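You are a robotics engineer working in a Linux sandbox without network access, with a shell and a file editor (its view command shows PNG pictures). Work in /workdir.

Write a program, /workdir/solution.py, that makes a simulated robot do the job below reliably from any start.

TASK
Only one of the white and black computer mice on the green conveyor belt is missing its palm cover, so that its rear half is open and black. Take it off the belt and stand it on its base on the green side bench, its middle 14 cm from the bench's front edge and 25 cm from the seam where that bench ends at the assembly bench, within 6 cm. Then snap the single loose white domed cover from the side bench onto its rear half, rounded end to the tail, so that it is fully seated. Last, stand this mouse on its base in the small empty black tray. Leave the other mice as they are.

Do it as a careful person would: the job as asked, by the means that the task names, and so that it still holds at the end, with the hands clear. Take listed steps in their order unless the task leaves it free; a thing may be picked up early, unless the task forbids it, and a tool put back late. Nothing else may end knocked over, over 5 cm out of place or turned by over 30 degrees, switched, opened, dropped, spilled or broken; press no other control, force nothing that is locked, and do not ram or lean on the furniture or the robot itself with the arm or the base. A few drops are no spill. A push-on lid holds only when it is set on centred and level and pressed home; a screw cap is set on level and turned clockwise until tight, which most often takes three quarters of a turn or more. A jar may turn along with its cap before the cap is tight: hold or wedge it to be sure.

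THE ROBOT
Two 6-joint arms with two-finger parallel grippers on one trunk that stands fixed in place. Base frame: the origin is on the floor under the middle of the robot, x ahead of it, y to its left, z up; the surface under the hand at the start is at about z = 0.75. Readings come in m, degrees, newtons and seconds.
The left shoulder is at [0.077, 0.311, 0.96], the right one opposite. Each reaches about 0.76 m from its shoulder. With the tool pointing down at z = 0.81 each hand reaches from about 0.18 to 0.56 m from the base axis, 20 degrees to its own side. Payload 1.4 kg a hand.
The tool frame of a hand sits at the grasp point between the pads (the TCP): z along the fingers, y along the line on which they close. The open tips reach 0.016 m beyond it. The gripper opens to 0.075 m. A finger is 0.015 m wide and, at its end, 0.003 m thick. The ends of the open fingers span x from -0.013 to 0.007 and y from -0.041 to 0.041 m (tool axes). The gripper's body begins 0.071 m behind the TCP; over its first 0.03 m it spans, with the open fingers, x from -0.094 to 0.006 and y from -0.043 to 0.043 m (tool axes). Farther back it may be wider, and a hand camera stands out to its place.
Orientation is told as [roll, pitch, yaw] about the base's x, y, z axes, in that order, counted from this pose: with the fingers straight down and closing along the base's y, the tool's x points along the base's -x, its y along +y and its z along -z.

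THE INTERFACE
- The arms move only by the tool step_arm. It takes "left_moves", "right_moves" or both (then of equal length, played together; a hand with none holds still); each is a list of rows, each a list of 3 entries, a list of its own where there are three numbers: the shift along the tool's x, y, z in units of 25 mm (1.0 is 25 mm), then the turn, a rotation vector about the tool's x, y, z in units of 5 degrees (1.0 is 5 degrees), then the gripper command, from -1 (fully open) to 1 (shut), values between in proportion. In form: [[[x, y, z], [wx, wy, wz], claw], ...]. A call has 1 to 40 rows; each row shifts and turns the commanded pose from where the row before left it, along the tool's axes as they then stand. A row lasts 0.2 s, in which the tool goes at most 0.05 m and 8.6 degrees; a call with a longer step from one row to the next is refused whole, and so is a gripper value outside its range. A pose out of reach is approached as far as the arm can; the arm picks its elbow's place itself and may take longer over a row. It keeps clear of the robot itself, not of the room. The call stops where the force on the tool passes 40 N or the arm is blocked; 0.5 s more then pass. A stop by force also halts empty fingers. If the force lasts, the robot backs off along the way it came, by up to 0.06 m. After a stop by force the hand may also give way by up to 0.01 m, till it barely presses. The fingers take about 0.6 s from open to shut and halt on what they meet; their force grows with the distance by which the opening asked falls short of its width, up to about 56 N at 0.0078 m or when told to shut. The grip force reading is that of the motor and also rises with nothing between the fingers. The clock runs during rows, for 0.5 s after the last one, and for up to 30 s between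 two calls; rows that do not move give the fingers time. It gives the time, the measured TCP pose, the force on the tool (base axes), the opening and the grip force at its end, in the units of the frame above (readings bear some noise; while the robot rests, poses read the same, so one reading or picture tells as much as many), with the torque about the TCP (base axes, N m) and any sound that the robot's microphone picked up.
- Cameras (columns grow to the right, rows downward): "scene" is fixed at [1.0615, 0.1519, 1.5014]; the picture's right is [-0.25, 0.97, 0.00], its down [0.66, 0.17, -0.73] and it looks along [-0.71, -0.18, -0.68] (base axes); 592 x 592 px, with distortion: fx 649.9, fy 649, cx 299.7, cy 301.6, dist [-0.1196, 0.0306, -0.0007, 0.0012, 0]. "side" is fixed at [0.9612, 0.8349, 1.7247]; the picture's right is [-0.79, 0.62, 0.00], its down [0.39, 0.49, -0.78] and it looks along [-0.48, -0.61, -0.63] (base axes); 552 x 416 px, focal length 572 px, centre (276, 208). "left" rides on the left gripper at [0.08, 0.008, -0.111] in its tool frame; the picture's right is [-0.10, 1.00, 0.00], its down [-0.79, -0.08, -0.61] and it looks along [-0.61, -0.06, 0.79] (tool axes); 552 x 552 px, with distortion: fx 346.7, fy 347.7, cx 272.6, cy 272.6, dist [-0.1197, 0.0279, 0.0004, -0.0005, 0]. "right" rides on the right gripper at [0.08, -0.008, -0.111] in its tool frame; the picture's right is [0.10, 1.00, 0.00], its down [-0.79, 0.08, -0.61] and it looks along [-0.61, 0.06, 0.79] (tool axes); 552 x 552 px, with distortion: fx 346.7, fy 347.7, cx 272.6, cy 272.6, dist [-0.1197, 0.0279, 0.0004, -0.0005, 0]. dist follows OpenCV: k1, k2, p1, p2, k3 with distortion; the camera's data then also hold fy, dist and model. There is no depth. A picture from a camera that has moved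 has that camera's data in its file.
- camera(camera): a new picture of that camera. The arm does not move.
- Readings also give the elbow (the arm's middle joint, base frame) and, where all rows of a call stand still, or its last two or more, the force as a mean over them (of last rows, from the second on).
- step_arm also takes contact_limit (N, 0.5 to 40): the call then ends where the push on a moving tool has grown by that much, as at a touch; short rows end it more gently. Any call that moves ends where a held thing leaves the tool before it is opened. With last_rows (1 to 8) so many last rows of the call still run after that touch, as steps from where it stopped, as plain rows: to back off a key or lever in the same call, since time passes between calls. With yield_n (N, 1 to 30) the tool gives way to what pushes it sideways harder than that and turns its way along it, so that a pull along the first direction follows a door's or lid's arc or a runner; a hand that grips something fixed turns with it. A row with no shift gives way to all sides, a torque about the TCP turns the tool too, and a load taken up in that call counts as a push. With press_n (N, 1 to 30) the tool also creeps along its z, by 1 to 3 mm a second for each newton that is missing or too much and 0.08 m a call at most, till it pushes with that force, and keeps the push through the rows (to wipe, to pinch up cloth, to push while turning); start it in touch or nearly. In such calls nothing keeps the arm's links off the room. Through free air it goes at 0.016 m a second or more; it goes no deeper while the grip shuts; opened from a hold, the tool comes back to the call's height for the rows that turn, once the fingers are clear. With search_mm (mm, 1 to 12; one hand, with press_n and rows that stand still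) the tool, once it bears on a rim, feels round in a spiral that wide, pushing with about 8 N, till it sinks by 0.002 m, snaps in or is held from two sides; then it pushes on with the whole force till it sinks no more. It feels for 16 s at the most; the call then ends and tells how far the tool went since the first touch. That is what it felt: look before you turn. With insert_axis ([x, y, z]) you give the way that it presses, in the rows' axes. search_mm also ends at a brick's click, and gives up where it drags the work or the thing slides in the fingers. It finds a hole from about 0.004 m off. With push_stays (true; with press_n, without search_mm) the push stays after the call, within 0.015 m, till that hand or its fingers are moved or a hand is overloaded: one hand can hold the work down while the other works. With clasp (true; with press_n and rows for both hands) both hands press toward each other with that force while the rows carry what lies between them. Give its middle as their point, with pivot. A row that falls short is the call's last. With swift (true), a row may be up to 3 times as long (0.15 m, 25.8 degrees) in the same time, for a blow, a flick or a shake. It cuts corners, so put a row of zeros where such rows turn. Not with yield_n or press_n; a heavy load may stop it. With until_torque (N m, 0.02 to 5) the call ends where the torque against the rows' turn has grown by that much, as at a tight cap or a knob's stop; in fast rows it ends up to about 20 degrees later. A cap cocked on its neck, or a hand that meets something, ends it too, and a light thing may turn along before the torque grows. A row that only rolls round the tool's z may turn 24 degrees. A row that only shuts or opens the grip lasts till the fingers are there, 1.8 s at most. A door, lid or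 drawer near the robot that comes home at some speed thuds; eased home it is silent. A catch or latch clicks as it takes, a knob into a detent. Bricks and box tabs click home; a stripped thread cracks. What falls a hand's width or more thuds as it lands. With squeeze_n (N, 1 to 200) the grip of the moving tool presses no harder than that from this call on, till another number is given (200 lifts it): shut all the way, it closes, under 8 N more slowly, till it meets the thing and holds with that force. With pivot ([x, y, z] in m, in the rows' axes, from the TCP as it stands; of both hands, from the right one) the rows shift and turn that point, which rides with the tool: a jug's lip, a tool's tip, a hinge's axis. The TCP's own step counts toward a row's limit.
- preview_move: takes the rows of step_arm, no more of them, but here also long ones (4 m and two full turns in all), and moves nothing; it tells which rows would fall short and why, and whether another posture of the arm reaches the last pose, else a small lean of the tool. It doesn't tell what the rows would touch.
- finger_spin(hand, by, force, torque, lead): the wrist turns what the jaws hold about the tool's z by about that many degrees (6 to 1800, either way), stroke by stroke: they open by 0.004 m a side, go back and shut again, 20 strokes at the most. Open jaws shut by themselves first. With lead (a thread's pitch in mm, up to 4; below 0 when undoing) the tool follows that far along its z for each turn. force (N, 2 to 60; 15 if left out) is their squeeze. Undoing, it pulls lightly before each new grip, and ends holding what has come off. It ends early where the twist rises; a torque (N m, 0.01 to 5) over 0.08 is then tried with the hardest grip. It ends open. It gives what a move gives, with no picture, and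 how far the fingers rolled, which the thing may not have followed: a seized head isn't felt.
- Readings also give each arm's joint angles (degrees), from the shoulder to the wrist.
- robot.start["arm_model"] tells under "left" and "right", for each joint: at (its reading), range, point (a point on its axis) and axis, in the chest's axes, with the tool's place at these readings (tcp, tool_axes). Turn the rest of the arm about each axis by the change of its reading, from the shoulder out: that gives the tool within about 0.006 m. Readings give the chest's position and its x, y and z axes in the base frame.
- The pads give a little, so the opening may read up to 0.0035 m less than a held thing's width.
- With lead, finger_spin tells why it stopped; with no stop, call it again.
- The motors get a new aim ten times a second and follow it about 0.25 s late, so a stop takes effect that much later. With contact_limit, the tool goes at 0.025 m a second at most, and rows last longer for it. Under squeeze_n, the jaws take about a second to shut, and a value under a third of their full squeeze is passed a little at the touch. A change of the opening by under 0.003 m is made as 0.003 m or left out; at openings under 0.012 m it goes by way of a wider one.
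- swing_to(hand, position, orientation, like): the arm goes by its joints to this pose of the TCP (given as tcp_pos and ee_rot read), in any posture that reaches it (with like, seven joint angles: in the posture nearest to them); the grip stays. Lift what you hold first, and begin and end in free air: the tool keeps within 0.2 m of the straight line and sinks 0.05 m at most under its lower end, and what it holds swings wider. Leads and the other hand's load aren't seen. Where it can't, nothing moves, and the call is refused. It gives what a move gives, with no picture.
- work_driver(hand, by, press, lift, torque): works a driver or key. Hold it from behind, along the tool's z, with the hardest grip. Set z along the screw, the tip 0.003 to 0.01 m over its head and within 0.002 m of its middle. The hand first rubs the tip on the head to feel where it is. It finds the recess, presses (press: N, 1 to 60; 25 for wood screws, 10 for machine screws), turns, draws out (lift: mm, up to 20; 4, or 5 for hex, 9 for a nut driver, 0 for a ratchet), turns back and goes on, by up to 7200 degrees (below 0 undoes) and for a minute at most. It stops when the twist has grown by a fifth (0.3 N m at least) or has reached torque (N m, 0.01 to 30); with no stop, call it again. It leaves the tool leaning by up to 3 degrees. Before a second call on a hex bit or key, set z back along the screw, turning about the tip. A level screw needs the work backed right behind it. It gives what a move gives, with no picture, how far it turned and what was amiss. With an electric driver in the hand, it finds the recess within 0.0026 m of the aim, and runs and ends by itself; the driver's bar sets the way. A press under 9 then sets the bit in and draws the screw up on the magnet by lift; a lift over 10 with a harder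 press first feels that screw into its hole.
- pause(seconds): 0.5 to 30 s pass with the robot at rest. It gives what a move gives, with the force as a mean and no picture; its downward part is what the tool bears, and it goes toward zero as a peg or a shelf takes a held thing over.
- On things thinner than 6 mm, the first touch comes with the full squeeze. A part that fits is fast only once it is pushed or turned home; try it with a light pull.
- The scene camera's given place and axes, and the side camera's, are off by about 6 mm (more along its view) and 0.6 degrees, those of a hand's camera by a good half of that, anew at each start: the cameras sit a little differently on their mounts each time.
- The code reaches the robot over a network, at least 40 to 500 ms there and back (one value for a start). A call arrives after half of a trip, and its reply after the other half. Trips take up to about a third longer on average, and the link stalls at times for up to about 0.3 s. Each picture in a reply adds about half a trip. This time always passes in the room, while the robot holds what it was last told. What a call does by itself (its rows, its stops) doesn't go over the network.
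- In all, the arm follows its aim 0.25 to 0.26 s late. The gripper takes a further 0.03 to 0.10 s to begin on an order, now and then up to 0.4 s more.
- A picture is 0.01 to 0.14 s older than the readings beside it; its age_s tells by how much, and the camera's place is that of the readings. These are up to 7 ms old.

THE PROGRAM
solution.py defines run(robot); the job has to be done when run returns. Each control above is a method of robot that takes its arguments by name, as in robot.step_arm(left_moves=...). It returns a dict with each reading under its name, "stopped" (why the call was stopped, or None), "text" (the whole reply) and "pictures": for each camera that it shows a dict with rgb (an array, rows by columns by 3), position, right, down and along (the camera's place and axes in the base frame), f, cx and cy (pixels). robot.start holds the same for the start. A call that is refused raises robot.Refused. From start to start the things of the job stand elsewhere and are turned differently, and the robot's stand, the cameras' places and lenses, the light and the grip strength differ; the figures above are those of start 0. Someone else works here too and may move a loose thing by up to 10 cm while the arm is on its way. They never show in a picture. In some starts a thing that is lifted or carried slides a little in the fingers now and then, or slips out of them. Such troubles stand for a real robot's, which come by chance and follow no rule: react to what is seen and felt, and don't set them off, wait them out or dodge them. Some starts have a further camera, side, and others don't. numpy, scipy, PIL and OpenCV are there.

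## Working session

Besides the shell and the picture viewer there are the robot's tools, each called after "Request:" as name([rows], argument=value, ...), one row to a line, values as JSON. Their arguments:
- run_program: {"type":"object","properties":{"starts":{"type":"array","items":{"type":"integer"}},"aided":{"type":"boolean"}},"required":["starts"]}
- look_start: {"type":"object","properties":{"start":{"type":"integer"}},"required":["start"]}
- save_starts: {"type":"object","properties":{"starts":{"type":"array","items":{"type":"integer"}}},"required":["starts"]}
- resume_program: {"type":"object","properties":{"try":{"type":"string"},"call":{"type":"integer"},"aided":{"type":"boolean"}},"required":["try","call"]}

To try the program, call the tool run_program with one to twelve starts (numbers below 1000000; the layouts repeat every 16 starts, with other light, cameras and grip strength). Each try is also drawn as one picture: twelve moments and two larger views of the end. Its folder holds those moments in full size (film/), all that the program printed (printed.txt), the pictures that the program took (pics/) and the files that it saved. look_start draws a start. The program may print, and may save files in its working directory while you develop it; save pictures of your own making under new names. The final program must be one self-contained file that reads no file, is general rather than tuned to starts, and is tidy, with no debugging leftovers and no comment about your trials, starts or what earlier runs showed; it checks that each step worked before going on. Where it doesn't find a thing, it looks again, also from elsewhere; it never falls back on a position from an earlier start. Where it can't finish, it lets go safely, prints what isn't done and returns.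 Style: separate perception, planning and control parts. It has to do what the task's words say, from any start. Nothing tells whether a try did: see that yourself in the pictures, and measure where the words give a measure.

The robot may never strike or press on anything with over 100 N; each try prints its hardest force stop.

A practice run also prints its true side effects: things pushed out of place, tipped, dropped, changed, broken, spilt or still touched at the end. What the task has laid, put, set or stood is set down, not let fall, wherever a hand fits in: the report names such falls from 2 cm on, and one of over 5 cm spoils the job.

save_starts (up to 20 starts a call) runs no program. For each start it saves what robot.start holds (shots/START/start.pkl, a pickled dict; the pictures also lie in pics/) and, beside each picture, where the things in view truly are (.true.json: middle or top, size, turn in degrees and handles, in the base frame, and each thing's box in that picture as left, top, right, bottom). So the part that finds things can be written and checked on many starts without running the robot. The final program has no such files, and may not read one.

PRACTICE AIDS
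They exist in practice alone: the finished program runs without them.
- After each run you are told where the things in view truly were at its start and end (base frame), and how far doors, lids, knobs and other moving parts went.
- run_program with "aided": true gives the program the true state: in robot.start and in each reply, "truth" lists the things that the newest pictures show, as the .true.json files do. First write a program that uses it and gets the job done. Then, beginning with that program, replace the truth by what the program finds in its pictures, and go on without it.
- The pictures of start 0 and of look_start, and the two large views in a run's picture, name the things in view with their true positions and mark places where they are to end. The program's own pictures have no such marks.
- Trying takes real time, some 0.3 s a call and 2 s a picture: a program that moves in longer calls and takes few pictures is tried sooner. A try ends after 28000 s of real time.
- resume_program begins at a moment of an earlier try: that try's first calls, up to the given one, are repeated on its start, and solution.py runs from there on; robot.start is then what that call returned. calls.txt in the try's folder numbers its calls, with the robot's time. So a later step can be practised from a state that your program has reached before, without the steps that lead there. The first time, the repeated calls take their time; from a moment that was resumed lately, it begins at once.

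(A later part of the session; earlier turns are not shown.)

```bash
cd /workdir/dev; cat src/70_job*
```

```text
# ======================================================================================
# The job
# ======================================================================================

GOAL_ON_BENCH = pose((0.14, 0.25, 0))       # from the front edge, and from the seam
BENCH_DEPTH = 0.31                          # from the front edge to the belt
SQUEEZE = {"open mouse": 45, "mouse": 45, "cover": 12}    # N; a mouse that creeps in the pads gets its buttons pressed
PRESSES = ((39, 28), (41, 31), (37, 31))    # where along the mouse (mm), and how hard (N)
WORK_AREA, WORK_RADIUS = flat_pose(0.45, 0.0, TABLE_HEIGHT, 0), 0.52
LOOKOUTS = (("right", 0.36, -0.12), ("left", 0.6, 0.2), ("left", 0.36, 0.1), ("right", 0.34, -0.35),
            ("right", 0.6, -0.02), ("left", 0.62, 0.38))
MOST_STEPS, MOST_TROUBLES = 24, 10


def centred(error, slack=1):
    """Whether a cover at this pose relative to its seat lies in its guides."""
    return max(*abs(error[:3, 3]) / MM / [1.4, 1.4, 2.8], np.linalg.norm(rotvec(error)) / 2.2) < slack


def stands_in(tray, mouse):
    """Whether a mouse stands upright on the tray's floor."""
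    local = inv(tray) @ mouse
    inside = (abs(apply(local, footprint("mouse"))[:, :2]) < np.array(BLOCKS["tray"][:2]) * MM - 2 * MM).all()
    return bool(inside and lean_of(local) < 6 and local[2, 3] < TRAY_FLOOR + 8 * MM)


class Job:
    """What is known of the room, and the steps of the work."""

    def __init__(self, robot):
        self.robot = robot
        self.arms = {side: Arm(robot, side) for side in SIDES}
        self.working = None
        self.bench, self.views = None, []
        self.mouse, self.cover, self.tray = Thing("open mouse"), Thing("cover"), Thing("tray")
        self.other_mice = []
        self.on_bench = self.in_tray = False
        self.presses = 0

    @property
    def covered(self):
        """Whether the cover lies on the mouse, snapped or not."""
        return self.mouse.kind == "mouse"

    @property
    def snapped(self):
        return self.covered and any(arm.heard_snap for arm in self.arms.values())

    def forget_snap(self):
        for arm in self.arms.values():
            arm.heard_snap = False

    # ---------------------------------------------------------------- looking

    def use(self, side):
        """Takes all other arms out of the way, and returns this one."""
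        for arm in self.arms.values():
            if arm.side != side:
                arm.park()
        self.working = side
        return self.arms.get(side)

    def overview(self, source):
        """A picture of the work area from a fixed camera, given by its name, or from a lookout."""
        if source in LOOKOUTS:
            side, x, y = source
            return self.use(side).look_at(flat_pose(x, y, 0, 0), 0, 0.42)
        self.use(None)
        return View(self.robot.camera(camera=source)["pictures"][source])

    def overviews(self):
        """The pictures of this survey, each taken when it is first needed."""
        fixed = [name for name in ("scene", "side") if name in self.robot.start["pictures"]]
        for k, source in enumerate([*fixed, *LOOKOUTS]):
            if k == len(self.views):
                self.views.append(self.overview(source))
            yield self.views[k]

    def loose_things(self):
        return [self.mouse, self.tray] + [self.cover] * (not self.covered)

    def obstacles(self, thing):
        return [other for other in self.loose_things() + self.other_mice if other is not thing]

    def find(self, view, kind, *where):
        """The pose of the job's own thing of this kind, leaving aside what belongs to the other mice; or None."""
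        for T in find_all(view, kind, *where):
            across, along, _ = apply(inv(self.bench), T[:3, 3])
            if kind in ("mouse", "mouse front") and across > BENCH_DEPTH + 0.04 and along > -0.02:
                continue
            if (kind == "cover" and along < -0.12) or (kind in ("cover", "tray") and across > BENCH_DEPTH + 0.02):
                continue
            if across > 0 and clearance(T[None, :3, 3], 0, self.other_mice) > 5 * MM:
                return T
        return None

    def locate(self, *kinds):
        """Searches the overviews for a thing of one of these kinds; returns its kind and its pose."""
        for view in self.overviews():
            for kind in kinds:
                T = self.find(view, kind, WORK_AREA, WORK_RADIUS)
                if T is not None:
                    return kind, T
        raise Trouble("the %s is not in sight" % kinds[0])

    def locate_bench(self):
        views = [View(picture) for picture in self.robot.start["pictures"].values()]
        for view in self.overviews():
            views.append(view)
            bench = find_bench(views)
            if bench is not None:
                return bench
        raise Trouble("the bench's seam is not in sight")

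    def note_other_mice(self, poses):
        """Of finished mice at these poses, keeps those in mind that stand on the belt."""
        for T in poses:
            if apply(inv(self.bench), T[:3, 3])[0] > BENCH_DEPTH + 0.04:
                self.other_mice = [mouse for mouse in self.other_mice if gap_between(mouse.T, T)[0] > 0.05]
                self.other_mice.append(Thing("mouse", T))

    def survey(self):
        """Finds the bench and the loose things, and sees what still holds of the work so far."""
        self.views, self.other_mice = [], []
        self.bench = self.locate_bench() if self.bench is None else self.bench
        self.note_other_mice(find_all(next(self.overviews()), "mouse", WORK_AREA, WORK_RADIUS))
        _, self.tray.T = self.locate("tray")
        if self.snapped:
            with suppress(Trouble):     # on the tray's rim it only shows from close by, where it was last held
                self.mouse.kind, self.mouse.T = self.locate("mouse", "open mouse")
        elif self.on_bench:
            _, self.mouse.T = self.locate("open mouse", "mouse", "mouse front")
            self.examine(hand_over_nose(self.mouse.T))
        else:
            _, self.mouse.T = self.locate("open mouse")
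        if not self.covered:
            _, self.cover.T = self.locate("cover")
            self.on_bench = self.on_bench and self.mouse_at_goal(0.045)
            self.forget_snap()

    def spot(self, arm, thing, heading):
        """Finds a thing from a little way off, and from elsewhere if that won't do; returns the picture."""
        for aside, distance in ((0, 0.27), (45, 0.33), (-45, 0.33)):
            view = arm.look_at(thing.T, heading + aside, distance)
            for scope in ((0.045, 15, UPRIGHT), (0.14, 180, UPRIGHT), (0.14, 180, LEANING)):
                T = self.find(view, thing.kind, level(thing.T), *scope)
                if T is not None:
                    thing.T = T
                    return view
        raise Trouble("the %s is not where it was" % thing.kind)

    def inspect(self, arm, thing, heading):
        """Sees with this arm where a thing and its neighbours are."""
        view = self.spot(arm, thing, heading)
        if thing is self.mouse and not self.on_bench:
            around = find_all(view, "mouse", level(thing.T), 0.22)
            self.note_other_mice(T for T in around if gap_between(T, thing.T)[0] > 0.05)
        for other in self.obstacles(thing):
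            if gap_between(other.T, thing.T)[0] < 0.2:
                where = other.kind, level(other.T), 0.045, 15
                other.T = (find_all(view, *where) or find_all(arm.look_at(other.T, heading), *where) or [other.T])[0]

    def examine(self, side):
        """Looks over the mouse's nose to see whether the cover lies on or against its rear, and how."""
        front = Thing("mouse front", self.mouse.T)
        view = self.spot(self.use(side), front, yaw_of(front.T) + 90)
        whole = find_all(view, "mouse", front.T, 0.02, 0)
        cover = find_cover_by(view, front.T)
        cover = front.T @ SEAT if cover is None and whole else cover
        self.mouse.kind, self.mouse.T = "open mouse", front.T
        if cover is not None and clearance(apply(cover, footprint("cover")), 0, [self.mouse]) < 0:
            self.mouse.kind, self.cover.T = "mouse", cover

    def rehearse(self, arm, base, tool):
        """Sees a thing with the empty hand held much as it will be with its load, which will then hide some of it."""
        expected = base.T
        self.inspect(arm, base, heading_of(base.T @ tool))
        if not close(expected, base.T, 0.045, 15):
            raise Trouble("the %s has moved" % base.kind)
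        arm.travel(pose(HOVER * UP) @ base.T @ tool)
        self.sight(arm.look(), base)

    def sight(self, view, thing, held=False):
        """Updates the pose of a thing that should be close to where it was."""
        T = track(view, thing.kind, thing.T, held)
        if T is None:
            T = (find_all(view, thing.kind, thing.T, 0.04, 15) + [None])[0]
        if T is None:
            raise Trouble("the %s is not where it was" % thing.kind)
        thing.T = T

    def check_hold(self, arm):
        """Sees how the load lies in the fingers now; returns the picture, with the load masked."""
        view, thing = arm.look(), arm.load
        thing.T = arm.T @ arm.held
        if not arm.holds():
            raise Trouble("the %s is not in the fingers" % thing.kind)
        self.sight(view, thing, held=True)
        arm.held = inv(arm.T) @ thing.T
        mask_out(view, thing.kind, thing.T)
        return view

    def cover_error(self, arm, grasp):
        """Sees the cover and the mouse under it from above; returns the cover's pose relative to its seat."""
        arm.travel(pose(HOVER * UP) @ self.cover.T @ grasp)
        view, body = arm.look(), Thing("open mouse", self.mouse.T)
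        self.sight(view, self.cover)
        mask_out(view, "cover", self.cover.T)
        self.sight(view, body)
        self.mouse.T = body.T
        return inv(self.mouse.T @ SEAT) @ self.cover.T

    def mouse_at_goal(self, within):
        miss = np.linalg.norm((self.mouse.T - self.bench @ GOAL_ON_BENCH)[:2, 3])
        return bool(miss < within and lean_of(self.mouse.T) < 15)

    # ---------------------------------------------------------------- handling

    def descend(self, arm, thing, tool, heights):
        """Brings the tool down to a pose on a thing, and looks at each height before it goes on."""
        def aim(height):
            return thing.T @ pose((0, 0, height)) @ tool

        arm.travel(aim(heights[0]))
        for height in heights:
            for _ in range(3):
                if joint_room(arm.side, aim(heights[-1])) < -2:
                    raise Trouble("the %s is out of reach" % thing.kind)
                arm.move(aim(height), 0.05, 1.2 * MM + 0.05 * height)
                self.sight(arm.look(), thing)
                miss = gap_between(arm.T, aim(height))[0]
                if miss < 2.5 * MM + 0.07 * height:
                    break
            if miss > 6 * MM + 0.15 * height:
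                raise Trouble("the hand does not get to the %s" % thing.kind)

    def pick(self, arm, thing, grasp, lift):
        """Grips a thing and lifts it; returns the pose in which it rested."""
        self.descend(arm, thing, grasp, (HOVER, 15 * MM, 0))
        arm.shut(SQUEEZE[thing.kind])
        if not arm.holds():
            raise Trouble("the fingers missed the %s" % thing.kind)
        self.sight(arm.look(), thing)
        rest = thing.T
        arm.load, arm.held = thing, inv(arm.T) @ rest
        arm.way_back = shifted(arm.T, lift * UP), lift
        arm.move(arm.way_back[0], 0.05)
        self.check_hold(arm)
        return rest

    def fetch(self, thing, base, ends, costs):
        """Takes a thing and carries it over the best of the ends, which are given in the frame of the base.

        Returns the arm that holds it; or None, if it had to set the thing down on the way.
        """
        def plan(sides):
            return plan_carry(thing, base.T, ends, costs, self.bench, self.obstacles(thing), sides)

        rough = plan(SIDES)
        heading = heading_of(thing.T @ rough.grasp) if rough else 0
        first = rough.side if rough else nearer_side(thing.T)
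        for side in sorted(SIDES, key=lambda side: side != first):
            arm = self.use(side)
            self.inspect(arm, thing, heading)
            carry = plan([side])
            if carry and not carry.relay and base in self.loose_things():
                self.rehearse(arm, base, inv(base.T) @ carry.end @ carry.grasp)
                carry = plan([side])
            if carry:
                break
        else:
            raise Trouble("no hand can take the %s" % thing.kind)
        try:
            rest = self.pick(arm, thing, carry.grasp, carry.height)
        except Trouble:
            thing.failed.append(carry)
            raise
        rest = level(rest) if propped(rest) else rest
        table = TABLE_HEIGHT if carry.relay else base.T[2, 3]
        arm.move(carried_over(rest, carry.end, table + carry.height) @ inv(arm.held), 0.1)
        if carry.relay:
            self.set_down(arm, carry.height)
            return None
        return arm

    def let_go(self, arm):
        """Opens the fingers and lifts them clear; returns the picture from there."""
        arm.load.T = arm.T @ arm.held
        arm.open()
        arm.move(shifted(arm.T, HOVER * UP), 0.06)
        return arm.look()

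    def set_down(self, arm, height):
        """Lowers the load from about this height until it stands, lets go, and sees where it is."""
        thing, meant = arm.load, arm.T @ arm.held
        self.check_hold(arm)
        if not close(thing.T, meant, 4 * MM, 2):
            arm.move(meant @ inv(arm.held), 0.05)
        arm.lower(height)
        self.sight(self.let_go(arm), thing)

    def recover(self):
        """Takes a load back to where it came from, and leaves both hands empty, open and clear of the things."""
        for arm in self.arms.values():
            if arm.load is not None and arm.holds():
                lifted, lift = arm.way_back
                with suppress(Trouble):
                    arm.rise(lifted[2, 3])
                    arm.move(lifted, 0.1)
                with suppress(Trouble):
                    arm.lower(lift)
            if arm.load is not None:
                arm.load.T = arm.T @ arm.held
            with suppress(Trouble):
                if arm.claw > 0:
                    arm.open()
                arm.rise(FREE_HEIGHT)

    # ---------------------------------------------------------------- the steps

    def stand_on_bench(self):
        goal = Thing("goal", self.bench @ GOAL_ON_BENCH)
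        arm = self.fetch(self.mouse, goal, *bench_ends(goal.T, self.cover.T, self.tray.T))
        if arm:
            self.set_down(arm, (arm.T @ arm.held)[2, 3] - TABLE_HEIGHT)
            self.on_bench = self.mouse_at_goal(0.025)

    def bring_cover(self):
        arm = self.fetch(self.cover, self.mouse, np.array([SEAT]), np.zeros(1))
        if arm:
            self.lay_cover(arm)

    def lay_cover(self, arm):
        """Guides the held cover down to its seat, watching both, and lets go of it."""
        def over_seat(height):
            return self.mouse.T @ pose((0, 0.5 * MM, height)) @ SEAT @ inv(arm.held)

        self.sight(self.check_hold(arm), self.mouse)
        for height in np.array([38, 24, 12, 6, 3]) * MM:
            for _ in range(3 if height > 5 * MM else 5):
                if joint_room(arm.side, over_seat(height)) < -1:
                    raise Trouble("the cover's seat is out of reach")
                arm.move(over_seat(height), 0.04, 0.8 * MM + 0.04 * height)
                self.sight(self.check_hold(arm), self.mouse)
                miss = np.linalg.norm((inv(self.mouse.T) @ self.cover.T - SEAT)[:2, 3] - [0, 0.5 * MM])
                if miss < 0.7 * MM + 0.12 * height:
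                    break
        arm.push(over_seat(0), arm.held[:3, 3], -2.5 * self.mouse.T[:3, 2])
        self.mouse.kind = "mouse"
        self.let_go(arm)

    def hand_for_cover(self):
        """The arm and the grasp for the cover that lies on the mouse, once that arm has seen it."""
        hand = hand_for_seat(self.mouse.T, self.cover.T, self.working)
        if hand is None:
            raise Trouble("no hand can reach the cover on the mouse")
        if hand[0] != self.working:
            self.examine(hand[0])
        if not self.covered:
            raise Trouble("the cover is not on the mouse")
        return self.arms[hand[0]], hand[1]

    def seat_cover(self):
        """Presses the cover home if it lies centred on the mouse, and else lays it anew."""
        arm, grasp = self.hand_for_cover()
        if self.presses < len(PRESSES) and centred(self.cover_error(arm, grasp)):
            self.presses += 1
            self.press(arm, heading_of(SEAT @ grasp), *PRESSES[self.presses - 1])
            if not centred(self.cover_error(arm, grasp), 2):
                self.forget_snap()
        else:
            self.presses = 0
            self.examine(arm.side)
            arm, grasp = self.hand_for_cover()
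            self.pick(arm, self.cover, grasp, CARRY_HEIGHTS[2])
            self.mouse.kind = "open mouse"
            self.lay_cover(arm)

    def press(self, arm, heading, y, force):
        """Pushes on the cover's dome with the shut fingertips."""
        tool = tips_at(y, np.interp(y, [33, 47], [40.2, 33.9]), heading)
        arm.shut(30)
        self.descend(arm, self.mouse, tool, (15 * MM, 4 * MM))
        arm.push(self.mouse.T @ tool, (0, 0, 16 * MM), -force * self.mouse.T[:3, 2])
        arm.ease_off(12 * MM)
        arm.move(shifted(arm.T, 10 * MM * UP), 0.05)
        arm.open()
        self.cover.T = self.mouse.T @ SEAT

    def stand_in_tray(self):
        if gap_between(self.mouse.T, self.tray.T)[0] < 0.05:
            arm = self.use(nearer_side(self.tray.T))
            self.inspect(arm, self.mouse, 0)
            self.check_tray(arm)
        ends, costs = tray_ends()
        arm = None if self.in_tray else self.fetch(self.mouse, self.tray, ends, costs)
        if not arm:
            return
        height = CARRY_HEIGHTS[1] - TRAY_FLOOR
        self.sight(self.check_hold(arm), self.tray)
        k = best_end(arm.side, arm.T, arm.held, self.tray.T @ ends, costs)
        if k is None:
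            raise Trouble("the tray is out of reach")
        above = pose(height * UP) @ ends[k]
        for _ in range(4):
            arm.move(self.tray.T @ above @ inv(arm.held), 0.06, 2 * MM)
            self.sight(self.check_hold(arm), self.tray)
            if close(self.mouse.T, self.tray.T @ above, 5 * MM, 3):
                break
        self.set_down(arm, height)
        self.check_tray(arm)

    def check_tray(self, arm):
        view = arm.look_at(self.tray.T, heading_of(arm.T))
        self.sight(view, self.mouse)
        mask_out(view, "mouse", self.mouse.T)
        self.sight(view, self.tray)
        self.in_tray = stands_in(self.tray.T, self.mouse.T)

    def steps_left(self):
        steps = ((self.on_bench, self.stand_on_bench, "standing the mouse on the side bench"),
                 (self.covered, self.bring_cover, "laying the cover on the mouse"),
                 (self.snapped, self.seat_cover, "snapping the cover home"),
                 (self.in_tray, self.stand_in_tray, "standing the mouse in the tray"))
        return [(step, words) for done, step, words in steps if not done]


def run(robot):
    job, surveyed, troubles = Job(robot), False, 0
    for _ in range(MOST_STEPS):
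        if not job.steps_left() or troubles == MOST_TROUBLES:
            break
        try:
            if not surveyed:
                job.survey()
                surveyed = True
            job.steps_left()[0][0]()
        except (Trouble, ValueError) as trouble:
            print("Looking again, because", trouble)
            surveyed, troubles = False, troubles + 1
            job.recover()
    with suppress(Trouble):
        job.use(None)
    left = [words for _, words in job.steps_left()]
    print("Not done: " + "; ".join(left) if left else "Done.")
```

```bash
cd /workdir/dev; cat src/60_arm.py src/41_plan.py
```

```text
# ======================================================================================
# Control: one arm with its gripper and camera
# ======================================================================================

JOINT_FRICTION = np.array([0.16, 0.68, 0.3, 0.17, 0.3, 0.24])    # how far each joint trails its aim, in degrees
JOINT_STIFFNESS = np.array([1.4, 1.4, 1.4, 0.7, 0.17, 0.17])     # N m for each degree
FULL_GAP = 0.075
FREE_HEIGHT = TABLE_HEIGHT + 0.085                               # an empty hand passes over the loose things here
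PARKED = {"left": pose((0.28, 0.48, 0.95), tool_rotation(20, 0)),
          "right": pose((0.28, -0.46, 0.95), tool_rotation(-20, 0))}


class Trouble(Exception):
    """A step did not work."""


class Arm:
    """Poses are in the base frame as this arm reports it; its camera measures things in that same frame."""

    def __init__(self, robot, side):
        self.robot, self.side = robot, side
        self.claw, self.heard_snap, self.slipped = -1.0, False, False
        self.sag = self.empty_sag = np.zeros(6)     # what the joints' aims need on top of the angles wanted
        self.load = self.held = None                # the thing in the fingers, and its pose in the tool frame
        self.way_back = None                        # the tool's pose after it had lifted the load, and by how much
        self.read(robot.start)
        self.aim = self.T
        self.given_mount = inv(self.T) @ View(robot.start["pictures"][side]).T
        self.mount, self.mount_fits = self.given_mount, []

    def read(self, reply):
        self.T = pose(reply[self.side + "_tcp_pos"], turn("xyz", reply[self.side + "_ee_rot"]) @ DOWN)
        self.gap = reply[self.side + "_finger_gap"]
        self.upward_force = reply[self.side + "_wrist_force"][2]
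        self.heard_snap |= "snap" in reply["text"]
        self.slipped |= "left the tool" in reply["text"]

    def send(self, aims, **options):
        """Plays a list of commanded poses; tells whether it got to their end or near it."""
        for first in range(0, len(aims), 40):
            rows, last = [], self.aim
            for aim in aims[first:first + 40]:
                step, last = inv(last) @ aim, aim
                rows.append([(step[:3, 3] / 0.025).tolist(), (rotvec(step) / 5).tolist(), self.claw])
            try:
                reply = self.robot.step_arm(**{self.side + "_moves": rows}, **options)
            except self.robot.Refused as refusal:
                raise Trouble("a move was refused (%s)" % refusal)
            self.read(reply)
            if reply["stopped"] or "out of reach" in reply["text"]:
                self.aim = self.T
                return not reply["stopped"] and gap_between(self.T, aims[-1])[0] < 0.015
            self.aim = last
        return True

    def aims_for(self, target, speed):
        """Commanded poses that take the tool straight to the target, each joint led by its friction."""
        distance, angle = gap_between(self.T, target)
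        sweep = abs(joints_for(self.side, target) - joints_for(self.side, self.T))
        count = int(np.ceil(max(distance / (0.2 * speed), max(angle, sweep[0] + sweep[5]) / 5.0))) + 1
        steps = np.minimum(1.0, np.minimum(np.arange(count) + 1, np.arange(count, 0, -1)) / 2)
        q, lead, aims = joints_for(self.side, self.T), np.zeros(6), []
        for T in straight_path(self.side, self.T, target, np.cumsum(steps) / steps.sum()):
            before, q = q, np.clip(joints_for(self.side, T), JOINT_LOW, JOINT_HIGH)
            lead = np.clip(lead + (q - before) / 0.08, -1, 1)
            aims.append(tool_at(self.side, q + self.sag + lead * JOINT_FRICTION))
        return aims + aims[-1:], lead

    def move(self, target, speed=0.12, within=4 * MM):
        """Goes to a pose through free air, or as near as the joints allow, and corrects until it is there."""
        q = np.clip(joints_for(self.side, target), JOINT_LOW, JOINT_HIGH)
        target = tool_at(self.side, q)
        for _ in range(5):
            aims, lead = self.aims_for(target, speed)
            if not self.send(aims):
                raise Trouble("the %s arm was stopped" % self.side)
            self.sag = self.sag + 0.3 * np.clip((q - joints_for(self.side, self.T)) * abs(lead), -0.8, 0.8)
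            if close(self.T, target, within, 0.4 + 300 * within):
                return

    def rise(self, height):
        if self.T[2, 3] < height - 0.01:
            self.move(shifted(self.T, (height - self.T[2, 3]) * UP), 0.08, 0.01)

    def travel(self, target):
        """Takes the empty hand to a pose, over the things on the table."""
        if np.linalg.norm(target[:2, 3] - self.T[:2, 3]) > 0.02 or gap_between(self.T, target)[1] > 12:
            self.rise(FREE_HEIGHT)
            self.move(shifted(target, max(FREE_HEIGHT - target[2, 3], 0) * UP), 0.18, 0.012)
        self.move(target, 0.1, 0.006)

    def park(self):
        if gap_between(self.T, PARKED[self.side])[0] > 0.03:
            self.rise(FREE_HEIGHT + 0.05)
            self.move(PARKED[self.side], 0.2, 0.02)

    def lower(self, expected):
        """Goes down in small steps until the tool no longer follows, which it should do after the expected way."""
        start, lags, forces, depth = self.T, [], [], 0.0
        while depth < expected + 0.035:
            near = depth > expected - 0.016
            depth += (2 if near else 4) * MM
            aims, _ = self.aims_for(shifted(start, -depth * UP), 0.02)
            if not self.send(aims[-2:]):
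                raise Trouble("the %s arm was stopped" % self.side)
            lags.append(depth - (start[2, 3] - self.T[2, 3]))
            forces.append(self.upward_force)
            held_back = lags[-1] - min(lags[-6:])
            pushed_back = len(forces) > 2 and forces[-1] > np.median(forces[:-1]) + 3 and held_back > 1.2 * MM
            if held_back > 7 * MM or (near and (held_back > 4 * MM or pushed_back)):
                return
        raise Trouble("the %s hand found nothing to set its load on" % self.side)

    def push(self, tool, point, force):
        """Lets a point (tool frame) bear with a force vector on what it meets when the tool is at this pose."""
        q = joints_for(self.side, tool)
        moved = np.array([apply(tool_at(self.side, q + 0.01 * e), point) for e in np.eye(6)])
        torques = (moved - apply(tool, point)) / np.radians(0.01) @ force
        aim = tool_at(self.side, q + self.sag + torques / JOINT_STIFFNESS)
        self.send(straight_path(self.side, self.aim, aim, [*np.arange(1, 9) / 8, 1, 1]))

    def ease_off(self, by):
        """Takes a push back, and lifts the tool a little."""
        self.send(straight_path(self.side, self.aim, shifted(self.T, by * UP), np.arange(1, 9) / 8))

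    def holds(self):
        return self.gap > 0.054 and not self.slipped

    def shut(self, squeeze):
        self.claw, self.empty_sag, self.slipped = 1.0, self.sag, False
        self.send([self.aim] * 6, squeeze_n=squeeze)

    def open(self):
        self.send([self.T])
        self.claw, self.sag, self.load = -1.0, self.empty_sag, None
        self.send([self.aim] * 6)

    def look(self):
        """A picture of the hand's camera, with the hand itself masked."""
        view = View(self.robot.camera(camera=self.side)["pictures"][self.side])
        tool = view.T @ inv(self.given_mount)
        if self.claw < 0 and len(self.mount_fits) < 5:
            self.calibrate(view)
        view.T = tool @ self.mount
        tips, roots = fingers(np.reshape(FINGER_TIP, (-1, 3)), self.gap), fingers(FINGER_ROOT, self.gap)
        for body in [np.r_[tip, root[:3]] for tip, root in zip(tips, roots)] + list(roots) + [np.array(PALM)]:
            view.silhouette(apply(inv(self.mount), body * MM), 3, view.hidden)
        return view

    def look_at(self, place, heading, distance=0.27):
        """A picture of the table around a pose, from a distance."""
        self.travel(viewpoint(self.side, self.mount, level(place)[:3, 3], heading, distance))
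        return self.look()

    def calibrate(self, view):
        """Finds how the camera really sits from the open fingertips in its picture."""
        shape = {str(k): Part(tip, "dark", open_end=-1) for k, tip in enumerate(fingers(FINGER_TIP, self.gap))}
        guess = inv(self.given_mount)
        fit = fit_shape(view, shape, guess, (0.3, 0.3, 0.3, 4, 4, 4), (16, 12, 9, 6, 4, 3, 2, 2), 2.0)
        if fit.good(0.75):
            self.mount_fits.append(np.r_[rotvec(inv(guess) @ fit.T), (inv(guess) @ fit.T)[:3, 3] / MM])
            self.mount = inv(guess @ nudge(np.median(self.mount_fits, 0)))


# ======================================================================================
# Planning: where to look from, how to hold a thing, and which way to carry it
# ======================================================================================

HOVER = 50 * MM                                 # from this height the hand goes straight down to a thing
CARRY_HEIGHTS = np.array([22, 36, 44, 50]) * MM
RELAY_COST = 30.0                               # of setting a thing down on the way, to take it anew
RETRY_COST = 8.0                                # of a grasp, for each time that it has failed
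THUMB_BUTTONS = [(y, z) for y in range(-26, 5, 3) for z in (19, 23, 27)]


def tool_rotation(heading, tilt):
    """Fingers down, leaning towards the heading; the camera is on the side away from it."""
    return turn("z", heading) @ turn("y", -tilt) @ DOWN


def heading_of(tool):
    return np.degrees(np.arctan2(-tool[0, 1], tool[1, 1]))


def viewpoint(side, mount, place, heading, distance):
    """A tool pose from which the hand's camera sees a place beside the fingers, looking roughly along the heading."""
    options = []
    for by in range(-180, 180, 15):
        for tilt in (0, 10, 20, 30):
            R = tool_rotation(heading + by, tilt)
            ray = R @ mount[:3, :3] @ unit([0, -0.2, 1])
            T = pose(place - distance * ray - R @ mount[:3, 3], R)
            T[2, 3] = max(T[2, 3], TABLE_HEIGHT + 0.12)
            options.append((abs(by) + 1.5 * tilt + 50 * max(8 - joint_room(side, T), 0), T))
    return min(options, key=lambda option: option[0])[1]


def tips_at(y, z, heading, tilt=0):
    """The tool's pose in the mouse's frame with the fingertips at y and z (mm); heading 90 is towards the tail."""
    return pose((0, y * MM, z * MM), tool_rotation(heading, tilt)) @ pose((0, 0, -16 * MM))


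def mouse_grasps(tilts):
    """(cost, tool pose) of the ways to pinch the mouse's flanks without touching its thumb buttons."""
    grasps = []
    for heading in (90, -90):
        for tilt in tilts:
            for places, cost in ((range(20, 37), 0.0), (range(-34, -47, -1), 14.0)):
                for y in places:
                    tool = tips_at(y, 4 + 6 * np.sin(np.radians(tilt)), heading, tilt)
                    finger = apply(tool, np.r_[np.reshape(FINGER_TIP, (-1, 3)), FINGER_ROOT] * MM)[:, 1:] / MM
                    rim = cv2.convexHull(finger.astype(np.float32))
                    if max(cv2.pointPolygonTest(rim, point, True) for point in THUMB_BUTTONS) < -4:
                        grasps.append((cost + 0.006 * tilt ** 2 + (heading < 0), tool))
                        break
    return grasps


def cover_grasps():
    return [(0.4 * abs(tilt) + 20 * (heading < 0), inv(SEAT) @ tips_at(24, 18, heading, tilt))
            for heading in (90, -90) for tilt in (0, -8, 10, 20, 30)]


def hand_balls():
    """Centres (tool frame) and radii of balls that fill the lower part of the open hand and its camera."""
    edge = [[4, 2, 13, 4], [-3, 2, 13, 4], [3, 3, 0, 4], [-14, 2, 0, 4], [3, 4, -12, 5], [-25, 2, -12, 5],
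            [0, 8, -30, 8], [-40, 4, -30, 8], [0, 18, -60, 12], [-75, 12, -68, 14], [-88, -37, -76, 12]]
    one = np.array(edge, float) + [0, 37.5, 0, 0]
    balls = np.r_[one, one * [1, -1, 1, 1], [[80, 0, -111, 26]]] * MM
    return balls[:, :3], balls[:, 3]


GRASPS = {"open mouse": mouse_grasps((0, 8, 16, 24, 28, 32, 36, 40, 44, 47)),
          "mouse": mouse_grasps((0, 8, 16, 24, 30)),
          "cover": cover_grasps()}
HAND_POINTS, HAND_RADII = hand_balls()


def clearance(points, radii, obstacles):
    """The least distance between each set of balls and the obstacles."""
    least = np.ones(points.shape[:-2])
    for thing in obstacles:
        half_x, half_y, corner, wall, ridge = (np.array(entry) * MM for entry in BLOCKS[thing.kind])
        local = apply(inv(level(thing.T)), points)
        d = abs(local[..., :2]) - [half_x - corner, half_y - corner]
        beside = np.linalg.norm(np.maximum(d, 0), axis=-1) + np.minimum(d.max(-1), 0) - corner
        beside, above = np.maximum(beside, -beside - wall), local[..., 2] - np.interp(local[..., 1], *ridge)
        distance = np.where((beside > 0) & (above > 0), np.hypot(beside, above), np.maximum(beside, above))
        least = np.minimum(least, (distance - radii).min(-1))
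    return least


def footprint(kind):
    half_x, half_y, corner = BLOCKS[kind][:3]
    flanks = [[x, y, 0] for x in (-half_x, half_x) for y in np.linspace(corner - half_y, half_y - corner, 5)]
    return np.r_[rounded_rectangle(half_x, half_y, corner, 0), flanks] * MM


def hold_costs(side, kind, frame, poses, obstacles):
    """For each pose of a thing in a frame and each grasp, what it costs to take it or set it down there.

    The frame is one that the arm has seen, with the arm's own errors in it. That decides what is in reach,
    while the room around the hand is that of the level table. What can't be done costs infinitely much.
    """
    costs, grasps = map(np.array, zip(*GRASPS[kind]))
    tools = np.asarray(poses)[:, None] @ grasps
    room = np.minimum(joint_room(side, frame @ tools), joint_room(side, pose(HOVER * UP) @ frame @ tools) + 5)
    hand = placed((frame if propped(frame) else level(frame)) @ tools, HAND_POINTS)
    free = clearance(hand, HAND_RADII, obstacles) / MM
    total = costs / 2 + 0.03 * np.maximum(25 - room, 0) ** 2 + 0.4 * np.maximum(15 - free, 0)
    return np.where((room > 3) & (free > 0), total, np.inf)


def link_costs(kind, starts, ends, obstacles):
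    """The least cost of taking a thing from each start to each end, with either arm; both are (frame, poses)."""
    return np.min([hold_costs(side, kind, *starts, obstacles)[:, None] + hold_costs(side, kind, *ends, obstacles)
                   for side in SIDES], (0, 3))


def free_spots(kind, bench, obstacles):
    """Poses, in the side bench's frame, at which a thing can be set down on it."""
    spots = np.array([flat_pose(x, y, 0, yaw) for x in (0.10, 0.14, 0.18) for y in np.arange(0.06, 0.31, 0.04)
                      for yaw in range(0, 360, 15)])
    return spots[clearance(placed(bench @ spots, footprint(kind)), 0, obstacles) > 0.03]


def carried_over(start, end, height):
    """The pose of a thing that rested at the start, turned like the end and held over it at a height (z)."""
    return pose((*end[:2, 3], height), turn("z", yaw_of(end) - yaw_of(start)) @ start[:3, :3])


def carry_height(side, thing, end, grasp, obstacles):
    """The lowest height over the table at which the straight way to the end is free and within reach, or None."""
    points = np.r_[HAND_POINTS, apply(inv(grasp), footprint(thing.kind))]
    radii = np.r_[HAND_RADII, np.zeros(len(points) - len(HAND_RADII))]

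    def way(start, height):
        A, B = (carried_over(start, place, TABLE_HEIGHT + height) @ grasp for place in (start, end))
        return np.array(straight_path(side, A, B, np.linspace(0, 1, 30)))

    for height in CARRY_HEIGHTS:
        if joint_room(side, way(thing.T, height)).min() < 0:
            return None
        free = clearance(placed(way(level(thing.T), height), points), radii, obstacles)
        if free.min() > min(13 * MM, free[0] - MM) or (height == CARRY_HEIGHTS[-1] and free.min() > 0):
            return height
    return None


class Carry:
    """One way of moving a thing: arm, tool pose on the thing, where to, how high, and whether that is a relay."""

    def __init__(self, side, grasp, end, height, relay):
        self.side, self.grasp, self.end, self.height, self.relay = side, grasp, end, height, relay


def plan_carry(thing, base, ends, end_costs, bench, obstacles, sides=SIDES):
    """The best next carry that takes a thing to one of the ends, which are given in the frame of the base,
    or to a spot from which it can get there; None if there is none."""
    spots = free_spots(thing.kind, bench, obstacles)
    onward = (link_costs(thing.kind, (bench, spots), (base, ends), obstacles) + end_costs).min(1)
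    targets, costs = np.r_[base @ ends, bench @ spots], np.r_[end_costs, RELAY_COST + onward]
    costs += 0.02 * abs(wrap(np.array([yaw_of(T) for T in targets]) - yaw_of(thing.T)))
    options = []
    for side in sides:
        failures = [sum(carry.side == side and carry.grasp is grasp for carry in thing.failed)
                    for _, grasp in GRASPS[thing.kind]]
        taking = hold_costs(side, thing.kind, thing.T, [np.eye(4)], obstacles) + RETRY_COST * np.array(failures)
        setting = [hold_costs(side, thing.kind, *where, obstacles) for where in ((base, ends), (bench, spots))]
        total = taking + np.concatenate(setting) + costs[:, None]
        options += [(total[i, k], side, i, k) for i, k in np.argwhere(np.isfinite(total))]
    best_cost, best = np.inf, None
    for cost, side, i, k in sorted(options)[:300]:
        if cost >= best_cost:
            break
        grasp = GRASPS[thing.kind][k][1]
        height = carry_height(side, thing, targets[i], grasp, obstacles)
        if height is not None and cost + 0.15 * (height - CARRY_HEIGHTS[0]) / MM < best_cost:
            best_cost = cost + 0.15 * (height - CARRY_HEIGHTS[0]) / MM
            best = Carry(side, grasp, targets[i], height, i >= len(ends))
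    return best


def best_end(side, tool, held, ends, costs):
    """Of the ends for a thing that the tool holds at the pose `held`, the index of the best in reach, or None."""
    tools = ends @ inv(held)
    room = np.minimum(joint_room(side, tools), joint_room(side, pose(CARRY_HEIGHTS[1] * UP) @ tools))
    turns = abs(joints_for(side, tools) - joints_for(side, tool))[:, [0, 5]].sum(1)
    total = np.where(room > 1, costs + 0.03 * np.maximum(20 - room, 0) ** 2 + 0.1 * turns, np.inf)
    return int(total.argmin()) if np.isfinite(total.min()) else None


def hand_for_seat(mouse, cover, preferred):
    """The arm and the grasp with which to reach both a cover that lies on the mouse and its seat, or None."""
    costs = {side: hold_costs(side, "cover", mouse, [SEAT, inv(mouse) @ cover], []).mean(0) + 10 * (side != preferred)
             for side in SIDES}
    side = min(SIDES, key=lambda side: costs[side].min())
    return (side, GRASPS["cover"][costs[side].argmin()][1]) if np.isfinite(costs[side].min()) else None


def nearer_side(T):
    return "left" if T[1, 3] > 0 else "right"


def hand_over_nose(mouse):
    """The arm whose camera best gets to look over a mouse's nose at its rear."""
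    return max(SIDES, key=lambda side: joint_room(side, level(mouse) @ tips_at(0, 100, 90)))


def tray_ends():
    """The mouse's possible poses in the tray's frame, and their costs."""
    turns = np.arange(-45, 46, 7.5)
    ends = [flat_pose(0, 0, TRAY_FLOOR, yaw + half) for half in (0, 180) for yaw in turns]
    return np.array(ends), np.tile(0.002 * turns ** 2, 2)


def bench_ends(goal, cover, tray):
    """The mouse's possible poses in the goal's frame; their costs tell how hard the later steps are from there."""
    ends = np.array([flat_pose(0, 0, 0, yaw) for yaw in np.arange(0, 360, 7.5)])
    seating = np.min([hold_costs(side, "cover", goal, ends @ SEAT, []).min(1) for side in SIDES], 0)
    covering = np.minimum(link_costs("cover", (cover, [np.eye(4)]), (goal, ends @ SEAT), [])[0], RELAY_COST + seating)
    in_tray, tray_costs = tray_ends()
    traying = np.minimum((link_costs("mouse", (goal, ends), (tray, in_tray), []) + tray_costs).min(1), RELAY_COST)
    return ends, 2 * covering + 0.5 * traying
```

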